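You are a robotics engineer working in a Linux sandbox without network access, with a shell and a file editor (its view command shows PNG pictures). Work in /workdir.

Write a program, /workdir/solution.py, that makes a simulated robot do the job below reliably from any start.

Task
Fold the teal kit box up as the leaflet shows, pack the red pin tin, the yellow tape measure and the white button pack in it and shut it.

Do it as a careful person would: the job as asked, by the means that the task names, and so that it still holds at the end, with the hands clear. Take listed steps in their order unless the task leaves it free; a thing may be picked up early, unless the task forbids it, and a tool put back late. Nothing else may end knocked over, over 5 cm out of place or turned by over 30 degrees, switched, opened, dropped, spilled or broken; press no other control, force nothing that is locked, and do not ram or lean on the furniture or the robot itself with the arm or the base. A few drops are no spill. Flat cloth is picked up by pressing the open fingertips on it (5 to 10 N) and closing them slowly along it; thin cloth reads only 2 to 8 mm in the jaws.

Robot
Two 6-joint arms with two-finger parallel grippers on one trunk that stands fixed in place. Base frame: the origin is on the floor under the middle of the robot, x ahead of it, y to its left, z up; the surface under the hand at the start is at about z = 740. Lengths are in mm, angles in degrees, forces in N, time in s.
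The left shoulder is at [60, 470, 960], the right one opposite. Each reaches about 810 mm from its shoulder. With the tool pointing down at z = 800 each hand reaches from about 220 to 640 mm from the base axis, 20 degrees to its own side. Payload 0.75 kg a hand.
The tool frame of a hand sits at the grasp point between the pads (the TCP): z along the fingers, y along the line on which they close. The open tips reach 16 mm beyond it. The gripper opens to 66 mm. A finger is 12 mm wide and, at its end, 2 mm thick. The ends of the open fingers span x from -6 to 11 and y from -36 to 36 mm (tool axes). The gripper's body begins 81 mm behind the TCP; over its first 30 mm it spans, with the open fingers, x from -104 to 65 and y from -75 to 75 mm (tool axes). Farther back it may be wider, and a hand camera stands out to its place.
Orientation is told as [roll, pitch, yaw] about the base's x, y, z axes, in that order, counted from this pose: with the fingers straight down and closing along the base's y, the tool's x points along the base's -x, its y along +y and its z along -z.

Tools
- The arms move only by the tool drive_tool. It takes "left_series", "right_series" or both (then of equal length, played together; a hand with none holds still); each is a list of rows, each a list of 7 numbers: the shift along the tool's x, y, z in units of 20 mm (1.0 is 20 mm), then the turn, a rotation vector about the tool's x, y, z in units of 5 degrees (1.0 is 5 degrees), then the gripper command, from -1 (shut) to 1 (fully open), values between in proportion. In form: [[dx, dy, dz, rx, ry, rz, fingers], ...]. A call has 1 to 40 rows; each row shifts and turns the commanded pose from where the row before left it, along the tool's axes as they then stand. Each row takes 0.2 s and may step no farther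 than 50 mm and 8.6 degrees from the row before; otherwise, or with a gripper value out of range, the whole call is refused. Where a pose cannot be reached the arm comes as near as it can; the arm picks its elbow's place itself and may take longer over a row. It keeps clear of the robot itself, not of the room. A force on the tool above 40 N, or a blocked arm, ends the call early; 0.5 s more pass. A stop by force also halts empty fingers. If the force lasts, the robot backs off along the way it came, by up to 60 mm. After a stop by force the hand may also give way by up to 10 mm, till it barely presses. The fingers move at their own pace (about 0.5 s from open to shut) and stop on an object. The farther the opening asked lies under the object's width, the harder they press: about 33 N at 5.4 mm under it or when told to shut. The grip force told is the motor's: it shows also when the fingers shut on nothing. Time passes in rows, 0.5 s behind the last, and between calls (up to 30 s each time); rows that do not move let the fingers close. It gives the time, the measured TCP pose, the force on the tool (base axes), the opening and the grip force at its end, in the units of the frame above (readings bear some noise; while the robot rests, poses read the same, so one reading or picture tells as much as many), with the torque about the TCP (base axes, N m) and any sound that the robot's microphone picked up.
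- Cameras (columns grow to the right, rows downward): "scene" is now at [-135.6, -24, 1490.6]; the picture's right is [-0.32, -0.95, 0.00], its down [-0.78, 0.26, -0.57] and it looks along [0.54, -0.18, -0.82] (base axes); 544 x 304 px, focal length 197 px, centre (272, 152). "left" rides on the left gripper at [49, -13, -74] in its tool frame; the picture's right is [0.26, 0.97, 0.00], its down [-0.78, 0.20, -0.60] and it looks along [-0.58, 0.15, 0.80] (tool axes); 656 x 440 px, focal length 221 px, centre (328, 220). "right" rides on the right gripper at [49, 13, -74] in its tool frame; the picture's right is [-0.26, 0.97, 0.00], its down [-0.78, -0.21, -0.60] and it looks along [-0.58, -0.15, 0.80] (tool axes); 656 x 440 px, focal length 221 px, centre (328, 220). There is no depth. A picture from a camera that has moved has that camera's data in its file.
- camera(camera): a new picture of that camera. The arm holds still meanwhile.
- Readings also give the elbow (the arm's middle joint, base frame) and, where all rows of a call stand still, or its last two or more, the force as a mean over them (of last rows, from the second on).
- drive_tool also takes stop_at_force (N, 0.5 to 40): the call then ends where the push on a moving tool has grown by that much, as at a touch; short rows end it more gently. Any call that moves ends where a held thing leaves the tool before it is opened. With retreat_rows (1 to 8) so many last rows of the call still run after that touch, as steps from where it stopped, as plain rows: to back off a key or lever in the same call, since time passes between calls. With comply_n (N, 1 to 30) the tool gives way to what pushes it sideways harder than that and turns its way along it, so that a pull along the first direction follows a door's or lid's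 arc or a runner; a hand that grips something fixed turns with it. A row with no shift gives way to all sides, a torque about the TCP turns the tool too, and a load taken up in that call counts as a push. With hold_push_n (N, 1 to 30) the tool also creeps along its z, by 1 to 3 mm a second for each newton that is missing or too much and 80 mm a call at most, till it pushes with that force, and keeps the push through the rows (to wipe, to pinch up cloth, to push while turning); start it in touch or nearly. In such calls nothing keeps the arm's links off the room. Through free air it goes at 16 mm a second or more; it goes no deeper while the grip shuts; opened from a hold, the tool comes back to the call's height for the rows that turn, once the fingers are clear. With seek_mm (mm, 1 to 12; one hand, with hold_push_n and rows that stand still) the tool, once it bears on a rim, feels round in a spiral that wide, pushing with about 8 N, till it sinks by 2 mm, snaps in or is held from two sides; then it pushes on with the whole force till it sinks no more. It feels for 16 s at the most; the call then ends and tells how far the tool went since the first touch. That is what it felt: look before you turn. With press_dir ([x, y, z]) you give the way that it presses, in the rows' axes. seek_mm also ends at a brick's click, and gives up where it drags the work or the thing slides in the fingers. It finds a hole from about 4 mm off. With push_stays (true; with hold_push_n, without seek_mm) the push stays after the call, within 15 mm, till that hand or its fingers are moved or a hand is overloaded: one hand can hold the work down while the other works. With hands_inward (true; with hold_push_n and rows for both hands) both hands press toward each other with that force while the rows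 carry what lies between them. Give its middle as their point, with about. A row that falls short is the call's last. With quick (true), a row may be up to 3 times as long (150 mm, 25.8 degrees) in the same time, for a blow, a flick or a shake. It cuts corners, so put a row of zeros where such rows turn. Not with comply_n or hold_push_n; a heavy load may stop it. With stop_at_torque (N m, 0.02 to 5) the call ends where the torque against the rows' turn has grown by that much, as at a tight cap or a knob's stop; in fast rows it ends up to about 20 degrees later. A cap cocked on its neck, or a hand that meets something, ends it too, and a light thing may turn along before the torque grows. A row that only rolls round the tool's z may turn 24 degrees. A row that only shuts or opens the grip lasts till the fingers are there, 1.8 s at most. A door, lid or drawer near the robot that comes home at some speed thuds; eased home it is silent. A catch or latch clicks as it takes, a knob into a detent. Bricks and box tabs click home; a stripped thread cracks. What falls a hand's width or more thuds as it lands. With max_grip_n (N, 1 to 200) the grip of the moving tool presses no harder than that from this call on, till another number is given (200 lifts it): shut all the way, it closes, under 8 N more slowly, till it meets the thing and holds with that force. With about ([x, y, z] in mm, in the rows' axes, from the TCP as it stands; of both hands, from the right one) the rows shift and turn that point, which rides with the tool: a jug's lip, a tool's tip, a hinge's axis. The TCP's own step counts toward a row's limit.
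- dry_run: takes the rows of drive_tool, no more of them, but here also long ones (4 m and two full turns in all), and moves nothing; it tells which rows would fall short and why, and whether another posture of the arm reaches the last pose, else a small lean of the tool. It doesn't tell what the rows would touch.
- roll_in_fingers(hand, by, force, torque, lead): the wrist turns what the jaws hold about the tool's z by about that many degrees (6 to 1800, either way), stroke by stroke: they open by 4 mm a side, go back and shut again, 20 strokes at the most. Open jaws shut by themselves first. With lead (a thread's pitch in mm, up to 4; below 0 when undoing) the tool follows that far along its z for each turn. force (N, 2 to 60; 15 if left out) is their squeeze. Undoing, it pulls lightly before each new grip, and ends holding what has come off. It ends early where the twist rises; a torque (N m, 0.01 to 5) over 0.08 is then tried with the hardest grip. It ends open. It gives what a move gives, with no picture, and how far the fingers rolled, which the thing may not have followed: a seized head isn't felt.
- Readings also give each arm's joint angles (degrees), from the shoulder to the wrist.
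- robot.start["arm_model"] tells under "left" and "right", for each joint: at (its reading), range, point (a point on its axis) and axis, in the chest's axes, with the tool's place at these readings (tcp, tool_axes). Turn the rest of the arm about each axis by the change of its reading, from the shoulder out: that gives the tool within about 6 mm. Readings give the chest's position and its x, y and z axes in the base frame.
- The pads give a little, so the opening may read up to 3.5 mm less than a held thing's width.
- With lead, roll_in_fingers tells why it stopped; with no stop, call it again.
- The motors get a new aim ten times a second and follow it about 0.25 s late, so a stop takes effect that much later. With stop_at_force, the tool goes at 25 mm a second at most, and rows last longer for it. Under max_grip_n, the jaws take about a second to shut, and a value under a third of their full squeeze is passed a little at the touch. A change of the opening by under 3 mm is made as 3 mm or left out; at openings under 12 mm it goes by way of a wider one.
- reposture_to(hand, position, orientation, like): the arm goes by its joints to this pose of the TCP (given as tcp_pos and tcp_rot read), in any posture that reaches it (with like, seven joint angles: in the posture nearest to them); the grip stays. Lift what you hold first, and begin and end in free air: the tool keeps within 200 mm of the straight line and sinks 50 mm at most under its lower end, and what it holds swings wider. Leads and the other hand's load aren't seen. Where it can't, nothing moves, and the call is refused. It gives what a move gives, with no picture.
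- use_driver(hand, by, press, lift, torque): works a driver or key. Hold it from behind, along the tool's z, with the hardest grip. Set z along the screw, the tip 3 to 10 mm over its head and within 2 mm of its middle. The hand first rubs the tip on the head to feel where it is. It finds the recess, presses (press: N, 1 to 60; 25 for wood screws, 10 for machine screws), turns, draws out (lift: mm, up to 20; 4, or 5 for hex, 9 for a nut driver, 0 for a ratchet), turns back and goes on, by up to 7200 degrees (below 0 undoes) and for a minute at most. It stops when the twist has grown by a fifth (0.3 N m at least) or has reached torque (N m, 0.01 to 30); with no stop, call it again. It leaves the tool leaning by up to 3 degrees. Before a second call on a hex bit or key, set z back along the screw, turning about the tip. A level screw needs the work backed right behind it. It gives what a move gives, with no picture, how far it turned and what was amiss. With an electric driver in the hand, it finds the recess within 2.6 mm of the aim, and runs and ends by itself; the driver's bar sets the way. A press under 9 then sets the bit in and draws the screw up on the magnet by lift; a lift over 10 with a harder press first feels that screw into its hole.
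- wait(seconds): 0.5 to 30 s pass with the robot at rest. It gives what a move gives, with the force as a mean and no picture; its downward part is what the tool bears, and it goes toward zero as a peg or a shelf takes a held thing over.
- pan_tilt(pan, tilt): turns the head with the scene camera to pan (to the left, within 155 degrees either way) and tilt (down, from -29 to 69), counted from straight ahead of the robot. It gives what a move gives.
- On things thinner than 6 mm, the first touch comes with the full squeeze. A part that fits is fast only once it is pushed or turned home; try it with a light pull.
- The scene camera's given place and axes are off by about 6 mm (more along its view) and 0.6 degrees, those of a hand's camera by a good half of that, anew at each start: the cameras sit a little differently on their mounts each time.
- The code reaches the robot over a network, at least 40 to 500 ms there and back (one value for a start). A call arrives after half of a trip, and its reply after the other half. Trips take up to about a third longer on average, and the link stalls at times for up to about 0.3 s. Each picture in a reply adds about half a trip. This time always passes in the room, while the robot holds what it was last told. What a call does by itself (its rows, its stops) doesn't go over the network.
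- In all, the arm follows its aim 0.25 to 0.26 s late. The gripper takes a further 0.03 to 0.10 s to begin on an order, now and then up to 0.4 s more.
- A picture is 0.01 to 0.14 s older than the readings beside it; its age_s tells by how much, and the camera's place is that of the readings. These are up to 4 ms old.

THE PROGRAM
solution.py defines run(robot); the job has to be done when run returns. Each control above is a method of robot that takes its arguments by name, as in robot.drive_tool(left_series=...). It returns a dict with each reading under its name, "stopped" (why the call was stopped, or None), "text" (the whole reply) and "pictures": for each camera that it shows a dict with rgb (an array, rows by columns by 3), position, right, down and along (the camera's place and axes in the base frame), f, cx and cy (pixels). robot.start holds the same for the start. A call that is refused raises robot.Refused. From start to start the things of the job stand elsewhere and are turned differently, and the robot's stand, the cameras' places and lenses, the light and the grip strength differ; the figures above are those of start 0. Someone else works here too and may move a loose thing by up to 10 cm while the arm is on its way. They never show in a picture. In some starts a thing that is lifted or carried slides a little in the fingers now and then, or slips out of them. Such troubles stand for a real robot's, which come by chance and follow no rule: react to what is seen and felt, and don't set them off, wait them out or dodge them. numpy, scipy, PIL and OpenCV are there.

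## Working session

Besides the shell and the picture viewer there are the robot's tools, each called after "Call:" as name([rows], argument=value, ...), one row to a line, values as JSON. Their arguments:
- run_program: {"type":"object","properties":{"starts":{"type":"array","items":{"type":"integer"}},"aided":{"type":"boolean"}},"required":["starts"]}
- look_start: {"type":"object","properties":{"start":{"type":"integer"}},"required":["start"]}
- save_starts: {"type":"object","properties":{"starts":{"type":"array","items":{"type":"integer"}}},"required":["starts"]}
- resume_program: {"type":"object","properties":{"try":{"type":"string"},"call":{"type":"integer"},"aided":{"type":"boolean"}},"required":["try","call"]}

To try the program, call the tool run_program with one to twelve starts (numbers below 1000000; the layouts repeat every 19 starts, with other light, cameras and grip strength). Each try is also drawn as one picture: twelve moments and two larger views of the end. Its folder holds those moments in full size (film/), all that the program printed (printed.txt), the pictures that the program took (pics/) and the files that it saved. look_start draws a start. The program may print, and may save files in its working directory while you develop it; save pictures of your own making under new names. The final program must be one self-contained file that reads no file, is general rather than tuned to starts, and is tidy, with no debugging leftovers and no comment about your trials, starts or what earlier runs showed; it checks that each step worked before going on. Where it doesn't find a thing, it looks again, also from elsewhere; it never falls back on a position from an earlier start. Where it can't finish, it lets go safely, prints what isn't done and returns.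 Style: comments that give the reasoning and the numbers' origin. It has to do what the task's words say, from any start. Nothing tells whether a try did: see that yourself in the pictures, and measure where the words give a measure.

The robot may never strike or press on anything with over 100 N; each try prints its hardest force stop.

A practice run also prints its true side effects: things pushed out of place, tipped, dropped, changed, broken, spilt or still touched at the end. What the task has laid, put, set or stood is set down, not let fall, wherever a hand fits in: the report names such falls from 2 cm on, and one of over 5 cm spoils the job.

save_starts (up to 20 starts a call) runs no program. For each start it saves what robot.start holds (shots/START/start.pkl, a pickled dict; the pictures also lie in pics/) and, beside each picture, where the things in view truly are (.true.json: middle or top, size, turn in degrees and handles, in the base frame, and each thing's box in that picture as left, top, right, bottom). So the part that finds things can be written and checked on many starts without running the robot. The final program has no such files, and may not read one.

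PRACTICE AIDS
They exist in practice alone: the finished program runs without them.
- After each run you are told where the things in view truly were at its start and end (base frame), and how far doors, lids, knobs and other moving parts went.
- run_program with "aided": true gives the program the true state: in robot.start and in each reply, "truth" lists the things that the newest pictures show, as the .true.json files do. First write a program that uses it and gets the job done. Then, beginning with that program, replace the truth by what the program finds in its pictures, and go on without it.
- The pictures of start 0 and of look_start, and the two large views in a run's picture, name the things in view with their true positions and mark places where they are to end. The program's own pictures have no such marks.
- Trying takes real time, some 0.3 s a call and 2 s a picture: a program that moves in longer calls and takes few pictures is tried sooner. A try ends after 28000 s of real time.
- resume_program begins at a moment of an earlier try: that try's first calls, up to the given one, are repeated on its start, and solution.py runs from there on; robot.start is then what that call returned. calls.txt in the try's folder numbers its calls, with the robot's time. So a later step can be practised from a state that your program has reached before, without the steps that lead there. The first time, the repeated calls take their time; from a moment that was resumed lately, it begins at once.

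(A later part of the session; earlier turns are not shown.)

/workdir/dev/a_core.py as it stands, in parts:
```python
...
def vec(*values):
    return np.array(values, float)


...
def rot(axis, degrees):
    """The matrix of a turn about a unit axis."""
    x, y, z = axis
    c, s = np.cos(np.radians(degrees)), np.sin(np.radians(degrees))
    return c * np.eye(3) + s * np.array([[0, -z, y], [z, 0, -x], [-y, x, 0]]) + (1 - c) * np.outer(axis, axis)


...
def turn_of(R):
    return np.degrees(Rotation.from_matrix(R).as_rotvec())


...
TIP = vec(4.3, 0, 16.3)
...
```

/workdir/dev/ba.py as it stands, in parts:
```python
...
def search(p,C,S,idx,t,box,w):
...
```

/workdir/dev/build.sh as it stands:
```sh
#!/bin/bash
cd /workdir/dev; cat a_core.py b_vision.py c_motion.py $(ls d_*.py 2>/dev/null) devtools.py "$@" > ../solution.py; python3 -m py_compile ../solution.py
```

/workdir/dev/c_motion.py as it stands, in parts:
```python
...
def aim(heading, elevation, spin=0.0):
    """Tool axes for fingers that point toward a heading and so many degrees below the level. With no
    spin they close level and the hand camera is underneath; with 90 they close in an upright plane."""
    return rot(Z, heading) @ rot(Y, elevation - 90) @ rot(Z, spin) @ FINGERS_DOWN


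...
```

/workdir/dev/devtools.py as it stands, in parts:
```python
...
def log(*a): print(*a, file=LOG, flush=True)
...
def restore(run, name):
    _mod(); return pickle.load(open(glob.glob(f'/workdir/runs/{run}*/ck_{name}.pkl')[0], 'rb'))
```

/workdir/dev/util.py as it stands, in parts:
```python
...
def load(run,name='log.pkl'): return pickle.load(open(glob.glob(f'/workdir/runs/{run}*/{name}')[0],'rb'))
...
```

```bash
cd /workdir/dev; cat e2.py; echo ------; cat e3.py; echo -----; cat e4.py; echo ----; cat mont.py; cat util.py; ls /workdir /workdir/runs; ls /workdir/shots/16 /workdir/shots/16/pics
```

```text
def run(robot):
    n, (body, box) = restore('008', 'survey'); body.robot = Spy(robot, n)
    h = 'left'; a = body.arms[h]
    U, V = box.R[:, 0], box.R[:, 1]
    R0 = aim(box['yaw'] - 90, 90)
    def at(inner, lean, opening, grip=None, press=0):
        return Pose(inner + rot(V, lean) @ -U * opening / 2, rot(V, lean) @ R0, opening if grip is None else grip, (0, 0, -press))
    inner = box.at(-79, 0, 3.2); P = 9
    pose = at(inner, -3.5, 66)
    body.fly(h, pose.shifted(150 * Z), pose.shifted(15 * Z), within=1); say(body, h, '', box); body.look('scene')
    body.move(h, pose, at(inner, -3.5, 66, None, P), step=3); say(body, h, 'press', box)
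    for stroke, w in enumerate((57, 52)):
        body.play({h: [at(inner, -3.5, w + 3, 30, P)] * 7}, max_grip_n=10); say(body, h, 'close', box)
        inner = a.pose.finger(U); inner[2] = 743.2; w = a.opening
        for th in (25, 50):
            body.move(h, at(inner, th, a.opening - 1, 30, P), step=8); say(body, h, th, box)
        body.move(h, at(inner, 22, a.opening + 1, 30, P), step=8); say(body, h, 'back', box)
        body.move(h, at(inner, 18, w + 3, None, 2), at(inner, -3.5, w + 3, None, 2), step=8); say(body, h, 'released', box)
    inner = box.at(-84, 0, 3.5)
    for o in (40, 30, 20, 10, 3):
        body.move(h, at(inner, 0, o, o - 3, 3), step=2); say(body, h, o, box)
    body.look(h)
    inner = box.at(-87.5, 0, 5)
    for hold in (1, 20):
        body.move(h, at(inner, 0, 3, 0, 3), step=4); body.robot.wait(seconds=hold); say(body, h, 'held', box)
        body.move(h, at(inner + 12 * U, 0, 66, None, 0), step=4); say(body, h, 'released', box)
    for lean in (15, 30, 45):
        body.move(h, at(inner, 0, 3, 0, 3), step=4)
        body.move(h, at(inner, lean, 3, 0, 3), step=6); say(body, h, lean, box)
        body.move(h, at(inner, lean - 25, 3, 0, 3), step=6)
        body.move(h, at(inner + 20 * U + 2 * Z, 0, 60, None, 0), step=4); say(body, h, 'released', box)
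    body.move(h, a.goal.shifted(80 * Z)); say(body, h, 'up', box); body.look(h); body.look('scene')
    body.robot.wait(seconds=30); say(body, h, 'wait', box)
------
def tip_at(point, R, opening, finger=None, low=-Z, push=(0, 0, 0)):
    p = point - R[:, 0] * np.clip(8 * R[:, 0] @ low, -1, 1) * 4.7
    if finger is not None: p = p - R[:, 1] * np.sign(R[:, 1] @ finger) * opening / 2
    return Pose(p, R, opening, push)
def truebox(body):
    body.look('scene'); st = body.robot.state(); return Box({k: v for k, v in st.items() if k not in ('z', 'tilt')})
def run(robot):
    n, (body, box) = restore('008', 'survey'); body.robot = Spy(robot, n)
    U, V = box.R[:, 0], box.R[:, 1]
    h = 'left'; a = body.arms[h]
    R0 = aim(box['yaw'] - 90, 90)
    def at(inner, lean, opening, grip=None, press=0):
        return Pose(inner + rot(V, lean) @ -U * opening / 2, rot(V, lean) @ R0, opening if grip is None else grip, (0, 0, -press))
    inner = box.at(-79, 0, 3.2); P = 14
    pose = at(inner, -3.5, 66)
    body.fly(h, pose.shifted(150 * Z), pose.shifted(15 * Z), within=1); say(body, h, '', box); body.look('scene')
    body.move(h, pose, at(inner, -3.5, 66, None, P), step=3); say(body, h, 'press', box)
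    body.play({h: [at(inner, -3.5, 60, 30, P)] * 7}, max_grip_n=9); say(body, h, 'close', box)
    inner = a.pose.finger(U); inner[2] = 743.2; w = a.opening
    for th, P in ((25, 14), (55, 11)):
        body.move(h, at(inner, th, a.opening - 1, 30, P), step=8); say(body, h, th, box)
    body.move(h, at(inner, 22, a.opening + 1, 30, 8), step=8); say(body, h, 'back', box)
    body.move(h, at(inner + 3 * Z, 15, w + 3, None, 0), at(inner + 10 * Z, 0, 66), at(inner + 70 * Z, 0, 66), step=8); say(body, h, 'released', box)
    box = truebox(body); U, V = box.R[:, 0], box.R[:, 1]
    R = rot(V, -10) @ aim(box['yaw'] - 90, 62)
    def at(th):
        d = rot(V, th) @ -U; t = rot(V, th) @ Z; c = box.at(-89, 5, CARD / 2)
        p = c + 51 * d - 1.45 * t - 14 * Z if th <= 90 else c + 37 * d - 1.45 * t
        return tip_at(p, R, np.interp(th, [60, 120], [66, 2]), -U)
    first = at(20).shifted(-5 * U)
    body.fly(h, first.shifted(60 * Z), first, within=1.5); say(body, h, '', box); body.look(h)
    hold = tip_at(box.at(45, -5, CARD), aim(box['yaw'] + 85, 50), 40)
    body.fly('right', hold.shifted(100 * Z), hold.shifted(8 * Z), within=1.5); body.move('right', hold, hold.but(push=-12 * Z), step=3); say(body, 'right', 'hold', box)
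    for th in (30, 45, 60, 75, 90):
        body.move(h, *[at(t) for t in range(th - 10, th + 1, 5)], step=4); say(body, h, th, box)
    for top in (100, 130, 155, 178):
        body.move(h, *[at(t) for t in range(90, top + 1, 5)], at(top), step=4); say(body, h, ('top', top), box); say(body, 'right', 'hold', box)
        body.look(h); body.look('scene')
        body.move(h, *[at(t) for t in range(top, 24, -5)], at(25).shifted(-8 * U), step=4); say(body, h, 'released', box)
        body.move(h, *[at(t) for t in range(25, 91, 5)], step=4); say(body, h, 'again', box)
    body.move(h, *[at(t) for t in range(90, 24, -5)], at(25).shifted(-8 * U), at(25).shifted(-8 * U + 100 * Z)); say(body, h, 'end', box)
    checkpoint('end', (body, box), body)
-----
def run(robot):
    n, (body, box) = restore('014', 'end'); body.robot = Spy(robot, n)
    r = body.arms['right']; body.move('right', r.pose.shifted(10 * Z)); body.fly('right', r.pose.shifted(60 * Z), Pose((300, -250, 950), aim(45, 80), 66))
    box = truebox(body); U, V = box.R[:, 0], box.R[:, 1]
    h = 'left'; a = body.arms[h]
    R0 = aim(box['yaw'] - 90, 90)
    def at(inner, lean, opening, grip=None, press=0):
        return Pose(inner + rot(V, lean) @ -U * opening / 2, rot(V, lean) @ R0, opening if grip is None else grip, (0, 0, -press))
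    inner = box.at(-83, 0, 5)
    body.fly(h, at(inner + 70 * Z, 0, 60), at(inner + 10 * Z, 0, 60), within=1.5); say(body, h, '', box)
    inner = box.at(-86, 0, 3.2)
    for hold in (0.5, 30):
        body.move(h, at(inner + 2 * U, -5, 55, None, 4), step=3); say(body, h, 'down', box)
        for o in (35, 20, 3):
            body.move(h, at(inner, -5, o, o - 3, 4), step=2, max_grip_n=20); say(body, h, o, box)
        body.robot.wait(seconds=hold); say(body, h, 'held', box)
        body.move(h, at(inner + 2 * U + 2 * Z, 0, 55, None, 0), step=3); say(body, h, 'released', box)
    for lean, hold in ((25, 0.5), (50, 0.5), (50, 30)):
        body.move(h, at(inner, 0, 3, 0, 4), step=2); say(body, h, 'shut', box)
        body.move(h, at(inner + 1 * Z, lean, 3, 0, 4), step=6); say(body, h, lean, box)
        body.robot.wait(seconds=hold); say(body, h, 'held', box); body.look(h)
        body.move(h, at(inner + 1 * Z, lean - 40, 3, 0, 3), step=6); say(body, h, 'back', box)
        body.move(h, at(inner + 12 * U + 3 * Z, 0, 55, None, 0), step=3); say(body, h, 'released', box)
    body.move(h, a.goal.shifted(80 * Z)); say(body, h, 'up', box); body.look(h); body.look('scene')
    body.robot.wait(seconds=30); say(body, h, 'wait', box)
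    checkpoint('end', (body, box), body)
----
import cv2, numpy as np, sys, glob
def mont(ims, out, cols=3, w=656, labels=None):
    L=[]
    for i,im in enumerate(ims):
        h=int(round(w*440/656)); c=np.zeros((h,w,3),np.uint8); s=min(w/im.shape[1],h/im.shape[0])
        r=cv2.resize(im,None,fx=s,fy=s,interpolation=cv2.INTER_AREA if s<1 else cv2.INTER_CUBIC)[:h,:w]; c[:r.shape[0],:r.shape[1]]=r
        if labels: cv2.putText(c,str(labels[i]),(4,16),0,0.55,(0,0,0),3); cv2.putText(c,str(labels[i]),(4,16),0,0.55,(0,255,255),1)
        L.append(c)
    while len(L)%cols: L.append(np.zeros_like(L[0]))
    cv2.imwrite(out,np.vstack([np.hstack(L[i:i+cols]) for i in range(0,len(L),cols)]))
def bright(im,g=0.6): return (255*(im/255.)**g).astype(np.uint8)
if __name__=='__main__':
    run=sorted(glob.glob(f'/workdir/runs/{sys.argv[1]}*'))[0]
    fs=sorted(glob.glob(run+'/pics/*.png'))[3:]
    sl=eval('np.s_['+sys.argv[2]+']') if len(sys.argv)>2 else np.s_[:]
    fs=fs[sl] if isinstance(sl,slice) else [fs[i] for i in np.atleast_1d(sl)]
    cols=int(sys.argv[3]) if len(sys.argv)>3 else 3; w=int(sys.argv[4]) if len(sys.argv)>4 else 544
    ims=[cv2.imread(f) for f in fs]
    ims=[bright(im if 'scene' in f else cv2.rotate(im,cv2.ROTATE_180),0.75) for im,f in zip(ims,fs)]
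    mont(ims,'/workdir/v/m.png',cols,w,[f.split('/')[-1][:-4] for f in fs]); print(len(fs))
import pickle, glob, sys, time
import numpy as np
exec(open('/workdir/dev/a_core.py').read()); exec(open('/workdir/dev/b_vision.py').read())
from mont import mont, bright
np.set_printoptions(suppress=True,precision=1,linewidth=200)
def load(run,name='log.pkl'): return pickle.load(open(glob.glob(f'/workdir/runs/{run}*/{name}')[0],'rb'))
def mkview(name,pic,r):
    if name=='scene': return View(name,pic)
    return View(name,pic,joint_angles(name,*read_pose(r,name)),r[name+'_opening'])
def draw(view,camera,box,s=1.5,m=None):
    im=cv2.resize(bright(view.rgb[...,::-1].astype('u1'),.75),None,fx=s,fy=s,interpolation=cv2.INTER_CUBIC)
    o=Outline(view,camera,box)
    for a,r in zip(o.at,o.against_room): cv2.circle(im,tuple(np.round((a+.5)*s-.5).astype(int)),1,(0,0,255) if r else (0,255,255),-1)
    return im if view.name=='scene' else cv2.rotate(im,cv2.ROTATE_180)
TP=np.load('/workdir/dev/trueposes.npy')
/workdir:
__pycache__
dev
pics
runs
shots
solution.py
start0
v

/workdir/runs:
002_start1
003_start8
004_start3
005_start6
006_start3
007_start16
008_start16
009_start16
010_start16
011_start16
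012_start16
013_start16
014_start16
015_start16
/workdir/shots/16:
pics
start.pkl

/workdir/shots/16/pics:
000_left.json
000_left.png
000_left.true.json
000_right.json
000_right.png
000_right.true.json
000_scene.json
000_scene.png
000_scene.true.json
```

View /workdir/start0/pics/000_scene.png

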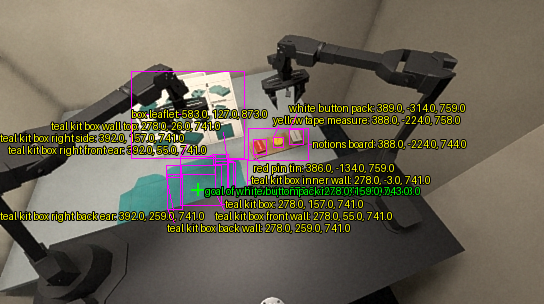

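```bash
cd /workdir; python3 -c "
import json
for t in json.load(open('shots/16/pics/000_scene.true.json')): print(t)
" | cut -c1-330; ls v pics | head -60; ls runs/015_start16; tail -5 runs/015_start16/calls.txt | cut -c1-200
```

```text
time_s
things
pics:

v:
leaf.png
lefts.png
m.png
m1.png
scenes0.png
scenes1.png
calls.txt
ck_end.pkl
data.pkl
film
film.png
log.txt
pics
printed.txt
solution.py
103 338.0 s drive_tool
104 342.5 s drive_tool
105 342.6 s camera
106 342.7 s camera
107 373.3 s wait
```

```bash
cd /workdir; python3 -c "
import json
for t in json.load(open('shots/16/pics/000_scene.true.json'))['things']: print(t)
" | cut -c1-400; cat runs/015_start16/printed.txt | tail -30 | cut -c1-300
```

```text
{'name': 'teal kit box', 'centre': [385.0, 117.0, 741.0], 'size': [178.0, 153.0, 3.0], 'yaw': -4.0, 'tilt': 0, 'foot_top_z': [740.0, 743.0], 'box': [210, 130, 271, 190]}
{'name': 'red pin tin', 'centre': [295.0, -157.0, 759.0], 'size': [66.0, 44.0, 20.0], 'yaw': -118.0, 'tilt': 0, 'foot_top_z': [749.0, 769.0], 'box': [335, 158, 364, 182]}
{'name': 'teal kit box inside', 'top': [385.0, 119.0, 743.0], 'size': [151.0, 116.0], 'yaw': -4.0}
{'name': 'yellow tape measure', 'centre': [372.0, -203.0, 758.0], 'size': [50.0, 50.0, 19.0], 'yaw': -141.0, 'tilt': 0, 'foot_top_z': [749.0, 768.0], 'box': [352, 131, 370, 149]}
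{'name': 'white button pack', 'centre': [449.0, -249.0, 759.0], 'size': [70.0, 46.0, 21.0], 'yaw': -125.0, 'tilt': 0, 'foot_top_z': [749.0, 770.0]}
{'name': 'teal kit box left side', 'centre': [270.0, 126.0, 741.0], 'moves': 'turns', 'axis': [0.08, 1.0, 0.0], 'pivot': [296.0, 124.0, 741.0], 'now': 0.0, 'shut_open': [90.0, 0.0], 'box': [212, 185, 272, 209]}
{'name': 'teal kit box left front ear', 'centre': [263.0, 24.0, 741.0], 'handles': [[271.0, 0.0, 741.0]], 'moves': 'turns', 'axis': [-1.0, 0.08, 0.0], 'pivot': [264.0, 53.0, 741.0], 'now': -0.0, 'shut_open': [90.0, 0.0], 'box': [270, 185, 294, 204]}
{'name': 'teal kit box left back ear', 'centre': [278.0, 227.0, 741.0], 'handles': [[290.0, 248.0, 741.0]], 'moves': 'turns', 'axis': [1.0, -0.08, 0.0], 'pivot': [275.0, 199.0, 741.0], 'now': 0.0, 'shut_open': [90.0, 0.0], 'box': [189, 191, 213, 210]}
{'name': 'teal kit box front wall', 'centre': [377.0, 15.0, 741.0], 'moves': 'turns', 'axis': [-1.0, 0.08, 0.0], 'pivot': [379.0, 41.0, 741.0], 'now': -0.0, 'shut_open': [90.0, 0.0], 'box': [268, 120, 291, 186]}
{'name': 'notions board', 'centre': [372.0, -203.0, 744.0], 'size': [100.0, 270.0, 9.0], 'yaw': -121.0, 'tilt': 0, 'foot_top_z': [740.0, 749.0], 'box': [325, 93, 383, 194]}
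{'name': 'teal kit box inner wall', 'centre': [373.0, -42.0, 741.0], 'handles': [[371.0, -59.0, 741.0]], 'moves': 'turns', 'axis': [-1.0, 0.08, 0.0], 'pivot': [375.0, -17.0, 741.0], 'now': -0.0, 'shut_open': [90.0, 0.0], 'box': [287, 121, 312, 183]}
{'name': 'teal kit box wall top', 'centre': [375.0, -14.0, 741.0], 'moves': 'turns', 'axis': [-1.0, 0.08, 0.0], 'pivot': [375.0, -10.0, 741.0], 'now': -0.0, 'shut_open': [90.0, 0.0], 'box': [285, 121, 293, 183]}
{'name': 'teal kit box back wall', 'centre': [393.0, 219.0, 741.0], 'moves': 'turns', 'axis': [1.0, -0.08, 0.0], 'pivot': [391.0, 193.0, 741.0], 'now': -0.0, 'shut_open': [90.0, 0.0], 'box': [190, 162, 211, 191]}
{'name': 'teal kit box left lid wing', 'centre': [296.0, 327.0, 741.0], 'handles': [[282.0, 340.0, 741.0]], 'moves': 'turns', 'axis': [0.08, 1.0, 0.0], 'pivot': [316.0, 322.0, 741.0], 'now': 0.0, 'shut_open': [90.0, 0.0], 'box': [137, 190, 188, 210]}
{'name': 'teal kit box right side', 'centre': [499.0, 108.0, 741.0], 'moves': 'turns', 'axis': [-0.08, -1.0, 0.0], 'pivot': [474.0, 110.0, 741.0], 'now': 0.0, 'shut_open': [90.0, 0.0], 'box': [255, 105, 264, 120]}
{'name': 'teal kit box lid', 'centre': [400.0, 316.0, 741.0], 'moves': 'turns', 'axis': [1.0, -0.08, 0.0], 'pivot': [394.0, 244.0, 741.0], 'now': 0.0, 'shut_open': [90.0, 0.0], 'box': [134, 131, 191, 194]}
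```

View /workdir/v/leaf.png

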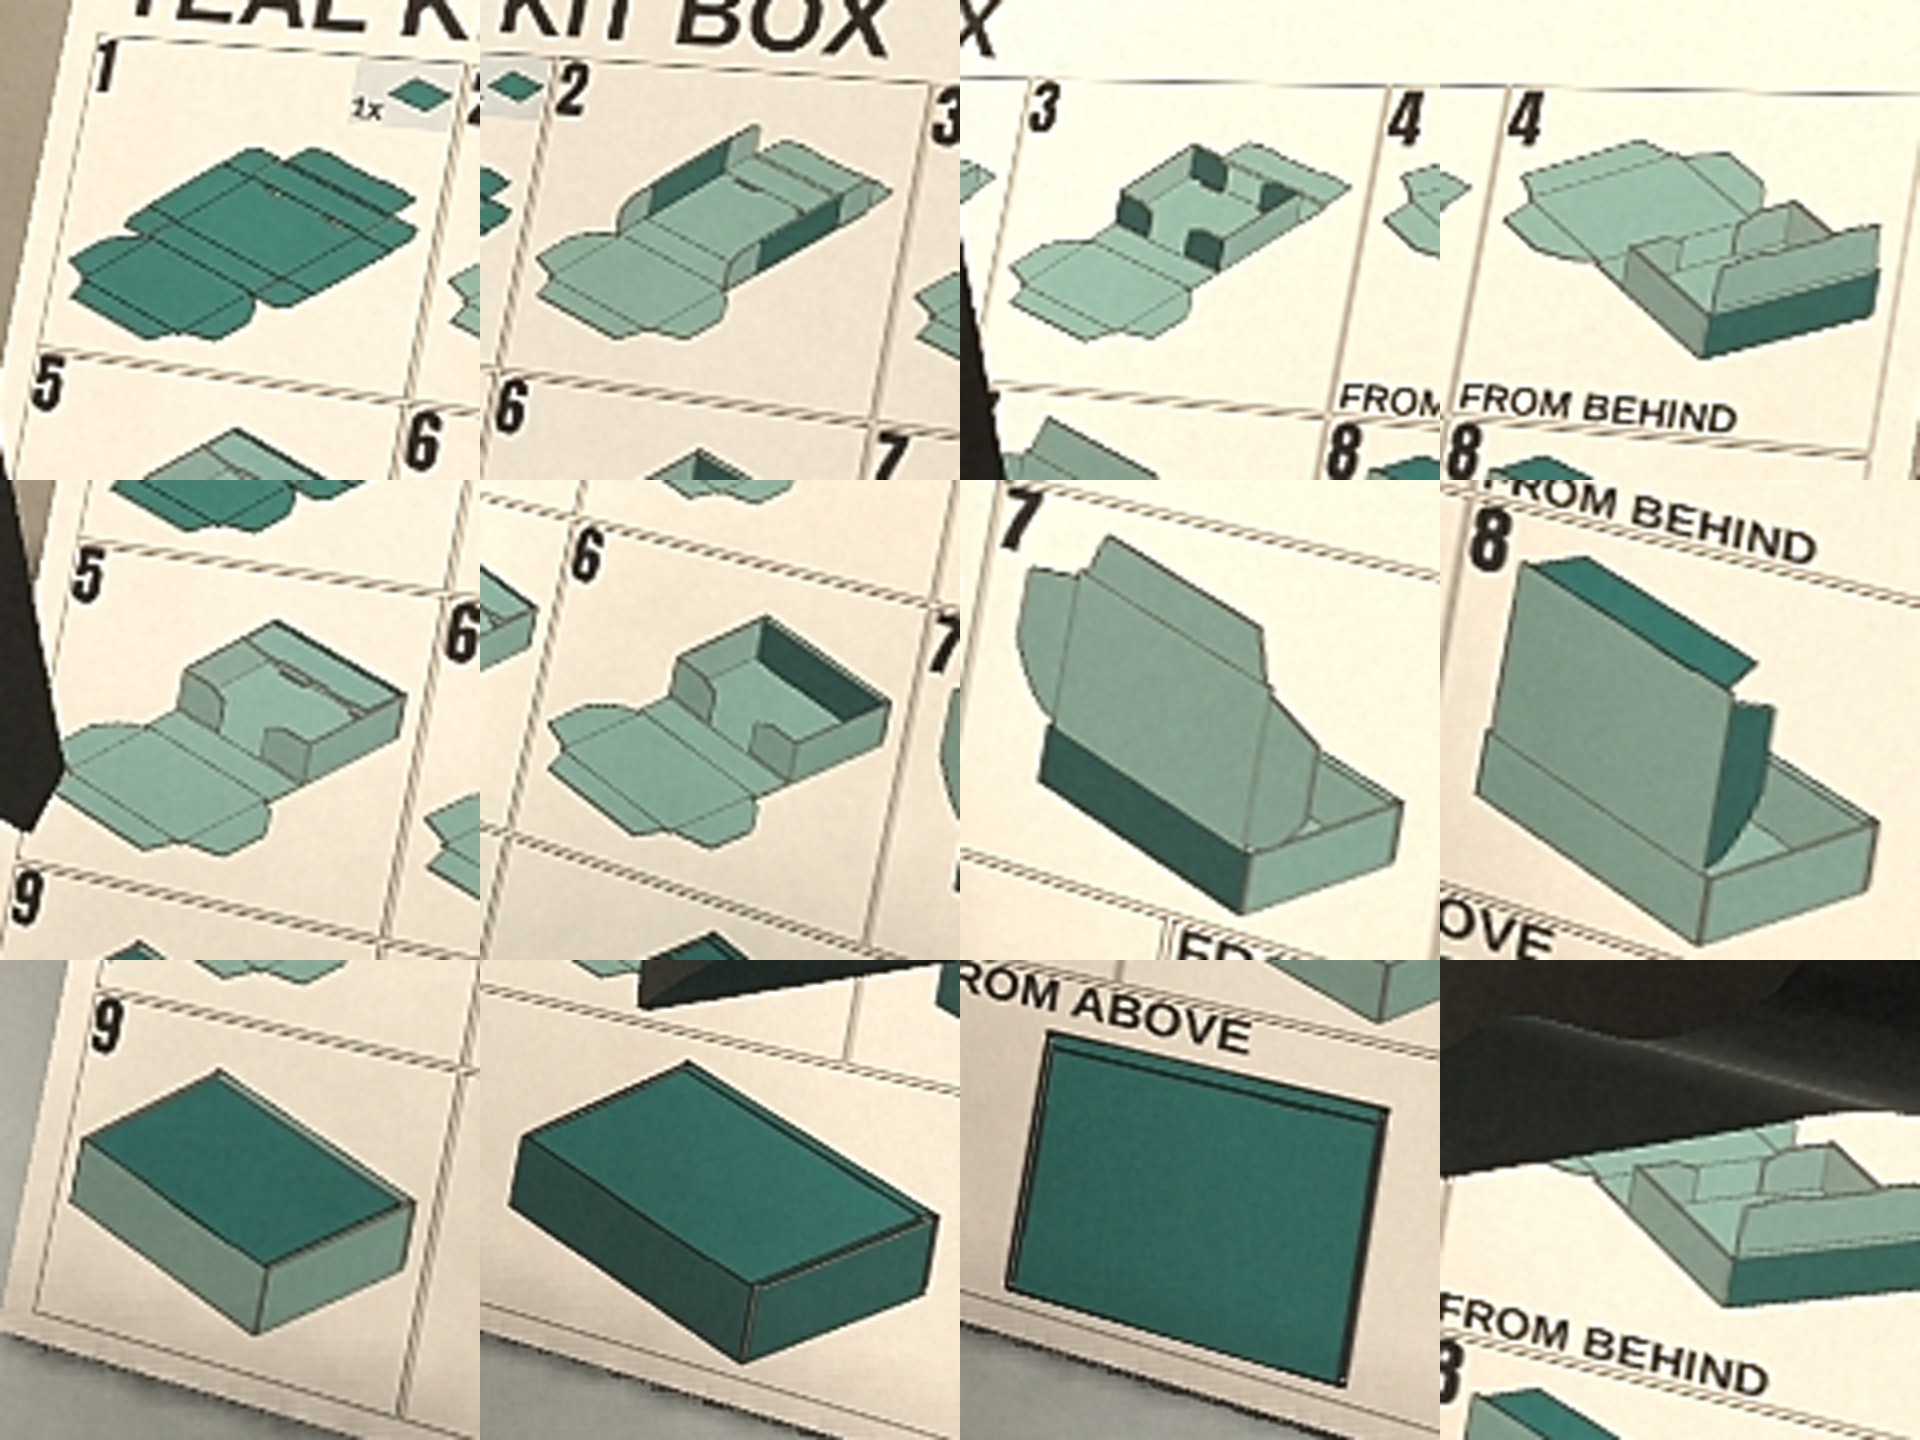

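View /workdir/runs/015_start16/film.png

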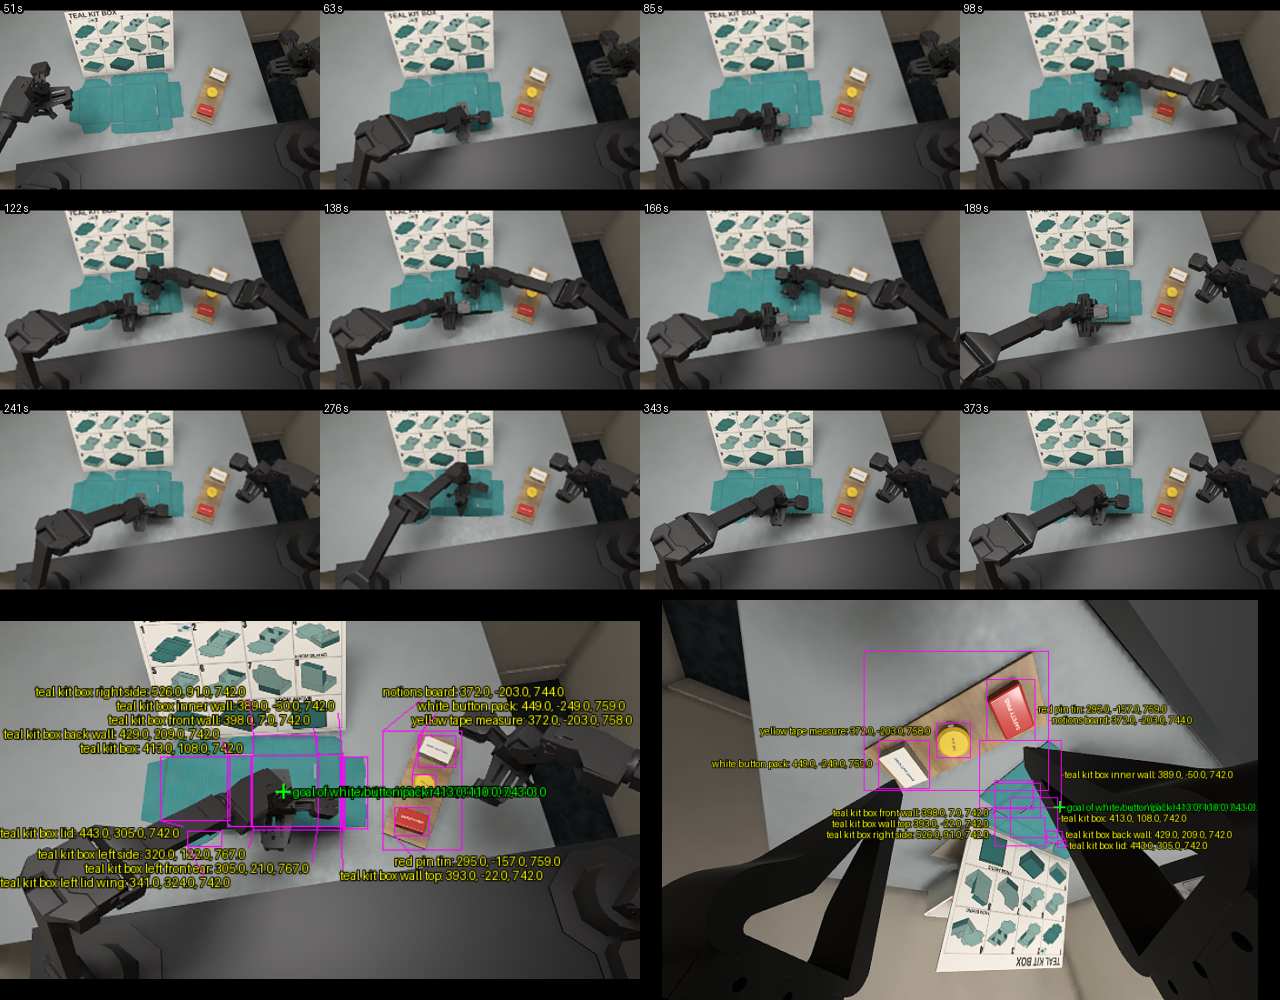

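```bash
cd /workdir/dev; cat > e5.py <<'EOF'
def rows_between(a, path):
    rows = []; p0, R0 = a
    for p, R in path:
        rows.append([float(v) for v in (*((p - p0) @ R0 / 20), *(turn_of(R0.T @ R) / 5), 1.0)]); p0, R0 = p, R
    return rows
def run(robot):
    n, (body, box) = restore('008', 'survey')
    h = 'left'; a = body.arms[h]
    import re
    first = True
    for name, R in [('up', aim(-90, 90)), ('up70', aim(-90, 70)), ('up110', aim(-90, 110)), ('lean10', rot(Y, 10) @ aim(-90, 90)), ('lean-5', rot(Y, -5) @ aim(-90, 90)), ('up yaw-20', aim(-110, 90)), ('up yaw+20', aim(-70, 90)), ('cam back', aim(0, 90)), ('cam front', aim(180, 90)), ('far lean50', rot(Y, -50) @ aim(-90, 90))]:
        out = []
        for z in (728, 740, 750, 760, 780):
            x0 = 300 if name not in ('cam front', 'far lean50', 'cam back') else 360
            path = [(vec(x0 + 20, 200, 900) - R @ TIP, R), (vec(x0, 200, z) - R @ TIP, R)] + [(vec(x0 - 3 * i * (1 if x0 == 300 else 1.5), 200, z) - R @ TIP, R) for i in range(1, 38)]
            r = robot.dry_run(left_series=rows_between(a.command, path))
            if first: log(r['text'][:900]); log([k for k in r]); first = False
            m = re.search(r'[Rr]ows? (\d+)', r['text'])
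            out.append((z, None if not m else round(float((path[int(m.group(1)) - 1][0] + R @ TIP)[0]))))
        log(name, out, r['text'][:200].replace('\n', ' '))
EOF
./build.sh lib1.py e5.py
```

```text
(no output)
```

Call:
resume_program(try="008_start16", call=20, aided=true)

```text
start 16: the program ran to its end; ended at 53 s after 50 calls; force stops 0; side effects: none; picture: runs/016_start16/film.png
truly, at the start (base frame, mm): teal kit box middle [385.0, 117.0, 741.0], turned -4.0 degrees; red pin tin middle [295.0, -157.0, 759.0], turned -118.0 degrees; teal kit box inside top [385.0, 119.0, 743.0], turned -4.0 degrees; yellow tape measure middle [372.0, -203.0, 758.0], turned -141.0 degrees; white button pack middle [449.0, -249.0, 759.0], turned -125.0 degrees; teal kit box left side middle [270.0, 126.0, 741.0], turned to 0.0 degrees (shut 90.0, open 0.0); teal kit box left front ear middle [263.0, 24.0, 741.0], turned to -0.0 degrees (shut 90.0, open 0.0); teal kit box left back ear middle [278.0, 227.0, 741.0], turned to 0.0 degrees (shut 90.0, open 0.0); teal kit box front wall middle [377.0, 15.0, 741.0], turned to -0.0 degrees (shut 90.0, open 0.0); notions board middle [372.0, -203.0, 744.0], turned -121.0 degrees; teal kit box inner wall middle [373.0, -42.0, 741.0], turned to -0.0 degrees (shut 90.0, open 0.0); teal kit box wall top middle [375.0, -14.0, 741.0], turned to -0.0 degrees (shut 90.0, open 0.0); teal kit box back wall middle [393.0, 219.0, 741.0], turned to -0.0 degrees (shut 90.0, open 0.0); teal kit box left lid wing middle [296.0, 327.0, 741.0], turned to 0.0 degrees (shut 90.0, open 0.0); teal kit box right side middle [499.0, 108.0, 741.0], turned to 0.0 degrees (shut 90.0, open 0.0); teal kit box lid middle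 [400.0, 316.0, 741.0], turned to 0.0 degrees (shut 90.0, open 0.0)
truly, at the end (base frame, mm): teal kit box middle [385.0, 117.0, 741.0], turned -4.0 degrees; red pin tin middle [295.0, -157.0, 759.0], turned -118.0 degrees; teal kit box inside top [385.0, 119.0, 743.0], turned -4.0 degrees; yellow tape measure middle [372.0, -203.0, 758.0], turned -141.0 degrees; white button pack middle [449.0, -249.0, 759.0], turned -125.0 degrees; teal kit box left lid wing middle [296.0, 327.0, 741.0], turned to 0.0 degrees (shut 90.0, open 0.0); teal kit box lid flap middle [407.0, 408.0, 741.0], turned to 0.0 degrees (shut 90.0, open 0.0); teal kit box lid middle [400.0, 316.0, 741.0], turned to 0.0 degrees (shut 90.0, open 0.0); teal kit box left back ear middle [278.0, 227.0, 741.0], turned to 0.0 degrees (shut 90.0, open 0.0); notions board middle [372.0, -203.0, 744.0], turned -121.0 degrees; teal kit box back wall middle [393.0, 219.0, 741.0], turned to -0.0 degrees (shut 90.0, open 0.0); teal kit box right lid wing middle [504.0, 311.0, 741.0], turned to 0.0 degrees (shut 90.0, open 0.0); teal kit box left side middle [270.0, 126.0, 741.0], turned to 0.0 degrees (shut 90.0, open 0.0); teal kit box right back ear middle [507.0, 210.0, 741.0], turned to 0.0 degrees (shut 90.0, open 0.0); teal kit box right side middle [499.0, 108.0, 741.0], turned to 0.0 degrees (shut 90.0, open 0.0); teal kit box inner wall middle [373.0, -42.0, 741.0], turned to -0.0 degrees (shut 90.0, open 0.0)
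truly, parts that move: teal kit box left side turns from 90 (shut) to 0 (open) degrees: 0 at the start, 0 to 0 on the way, 0 at the end; teal kit box left front ear turns from 90 (shut) to 0 (open) degrees: -0 at the start, -0 to -0 on the way, -0 at the end; teal kit box left back ear turns from 90 (shut) to 0 (open) degrees: 0 at the start, 0 to 0 on the way, 0 at the end; teal kit box front wall turns from 90 (shut) to 0 (open) degrees: -0 at the start, -0 to -0 on the way, -0 at the end; teal kit box inner wall turns from 90 (shut) to 0 (open) degrees: -0 at the start, -0 to -0 on the way, -0 at the end; teal kit box wall top turns from 90 (shut) to 0 (open) degrees: -0 at the start, -0 to -0 on the way, -0 at the end; teal kit box back wall turns from 90 (shut) to 0 (open) degrees: -0 at the start, -0 to -0 on the way, -0 at the end; teal kit box left lid wing turns from 90 (shut) to 0 (open) degrees: 0 at the start, 0 to 0 on the way, 0 at the end
```

```bash
cd /workdir/dev; ./lg "" 420
```

```text
/workdir/runs/016_start16
left hand would fall short: row 20, 21, 22, 23, 24, 25, 26, 27, 28, 29, 30, 31, 32, 33, 34, 35, 36, 37, 38, 39 (row 20: the arm would meet the robot's body; short by 5.0 mm and 0.0 degrees; no clear posture reaches the last pose from here)
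['stopped', 'text', 'left hand would fall short', 'truth', 'pictures']
up [(728, 246), (740, 246), (750, 231), (760, 228), (780, 225)] left hand would fall short: row 27, 28, 29, 30, 31, 32, 33, 34, 35, 36, 37, 38, 39 (row 27: the arm would meet the robot's body; short by 6.0 mm and 0.0 degrees; no clear posture reaches the last pose
up70 [(728, 246), (740, 246), (750, 243), (760, 231), (780, 228)] left hand would fall short: row 26, 27, 28, 29, 30, 31, 32, 33, 34, 35, 36, 37, 38, 39 (row 26: the arm would meet the robot's body; short by 5.0 mm and 0.0 degrees; no clear posture reaches the last 
up110 [(728, 246), (740, 246), (750, 246), (760, 231), (780, 228)] left hand would fall short: row 26, 27, 28, 29, 30, 31, 32, 33, 34, 35, 36, 37, 38, 39 (row 26: the arm would meet the robot's body; short by 5.0 mm and 0.0 degrees; no clear posture reaches the last 
lean10 [(728, 228), (740, 219), (750, 219), (760, 219), (780, 216)] left hand would fall short: row 30, 31, 32, 33, 34, 35, 36, 37, 38, 39 (row 30: the arm would meet the robot's body; short by 5.0 mm and 0.0 degrees; no clear posture reaches the last pose from here)
lean-5 [(728, 255), (740, 255), (750, 237), (760, 237), (780, 234)] left hand would fall short: row 24, 25, 26, 27, 28, 29, 30, 31, 32, 33, 34, 35, 36, 37, 38, 39 (row 24: the arm would meet the robot's body; short by 3.0 mm and 0.0 degrees; no clear posture reaches t
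up yaw-20 [(728, 249), (740, 246), (750, 237), (760, 234), (780, 231)] left hand would fall short: row 25, 26, 27, 28, 29, 30, 31, 32, 33, 34, 35, 36, 37, 38, 39 (row 25: the arm would meet the robot's body; short by 5.0 mm and 0.0 degrees; no clear posture reaches the l
up yaw+20 [(728, 243), (740, 243), (750, 234), (760, 234), (780, 228)] left hand would fall short: row 26, 27, 28, 29, 30, 31, 32, 33, 34, 35, 36, 37, 38, 39 (row 26: the arm would meet the robot's body; short by 4.0 mm and 0.0 degrees; no clear posture reaches the last 
cam back [(728, 230), (740, 225), (750, 194), (760, 194), (780, None)] every row is in reach
cam front [(728, 380), (740, 380), (750, 380), (760, 380), (780, 380)] left hand would fall short: row 1, 2, 3, 4, 5, 6, 7, 8, 9, 10, 11, 12, 13, 14, 15, 16, 17, 18, 19, 20, 21, 22, 23, 24, 25, 26, 27, 28, 29, 30, 31, 32, 33, 34, 35, 36, 37, 38, 39 (row 1: joint 6 at its
far lean50 [(728, 338), (740, 333), (750, 324), (760, 310), (780, 306)] left hand would fall short: row 14, 15, 16, 17, 18, 19, 20, 21, 22, 23, 24, 25, 26, 27, 28, 29, 30, 31, 32, 33, 34, 35, 36, 37, 38, 39 (row 14: the arm would meet the robot's body; short by 4.0 mm and
```

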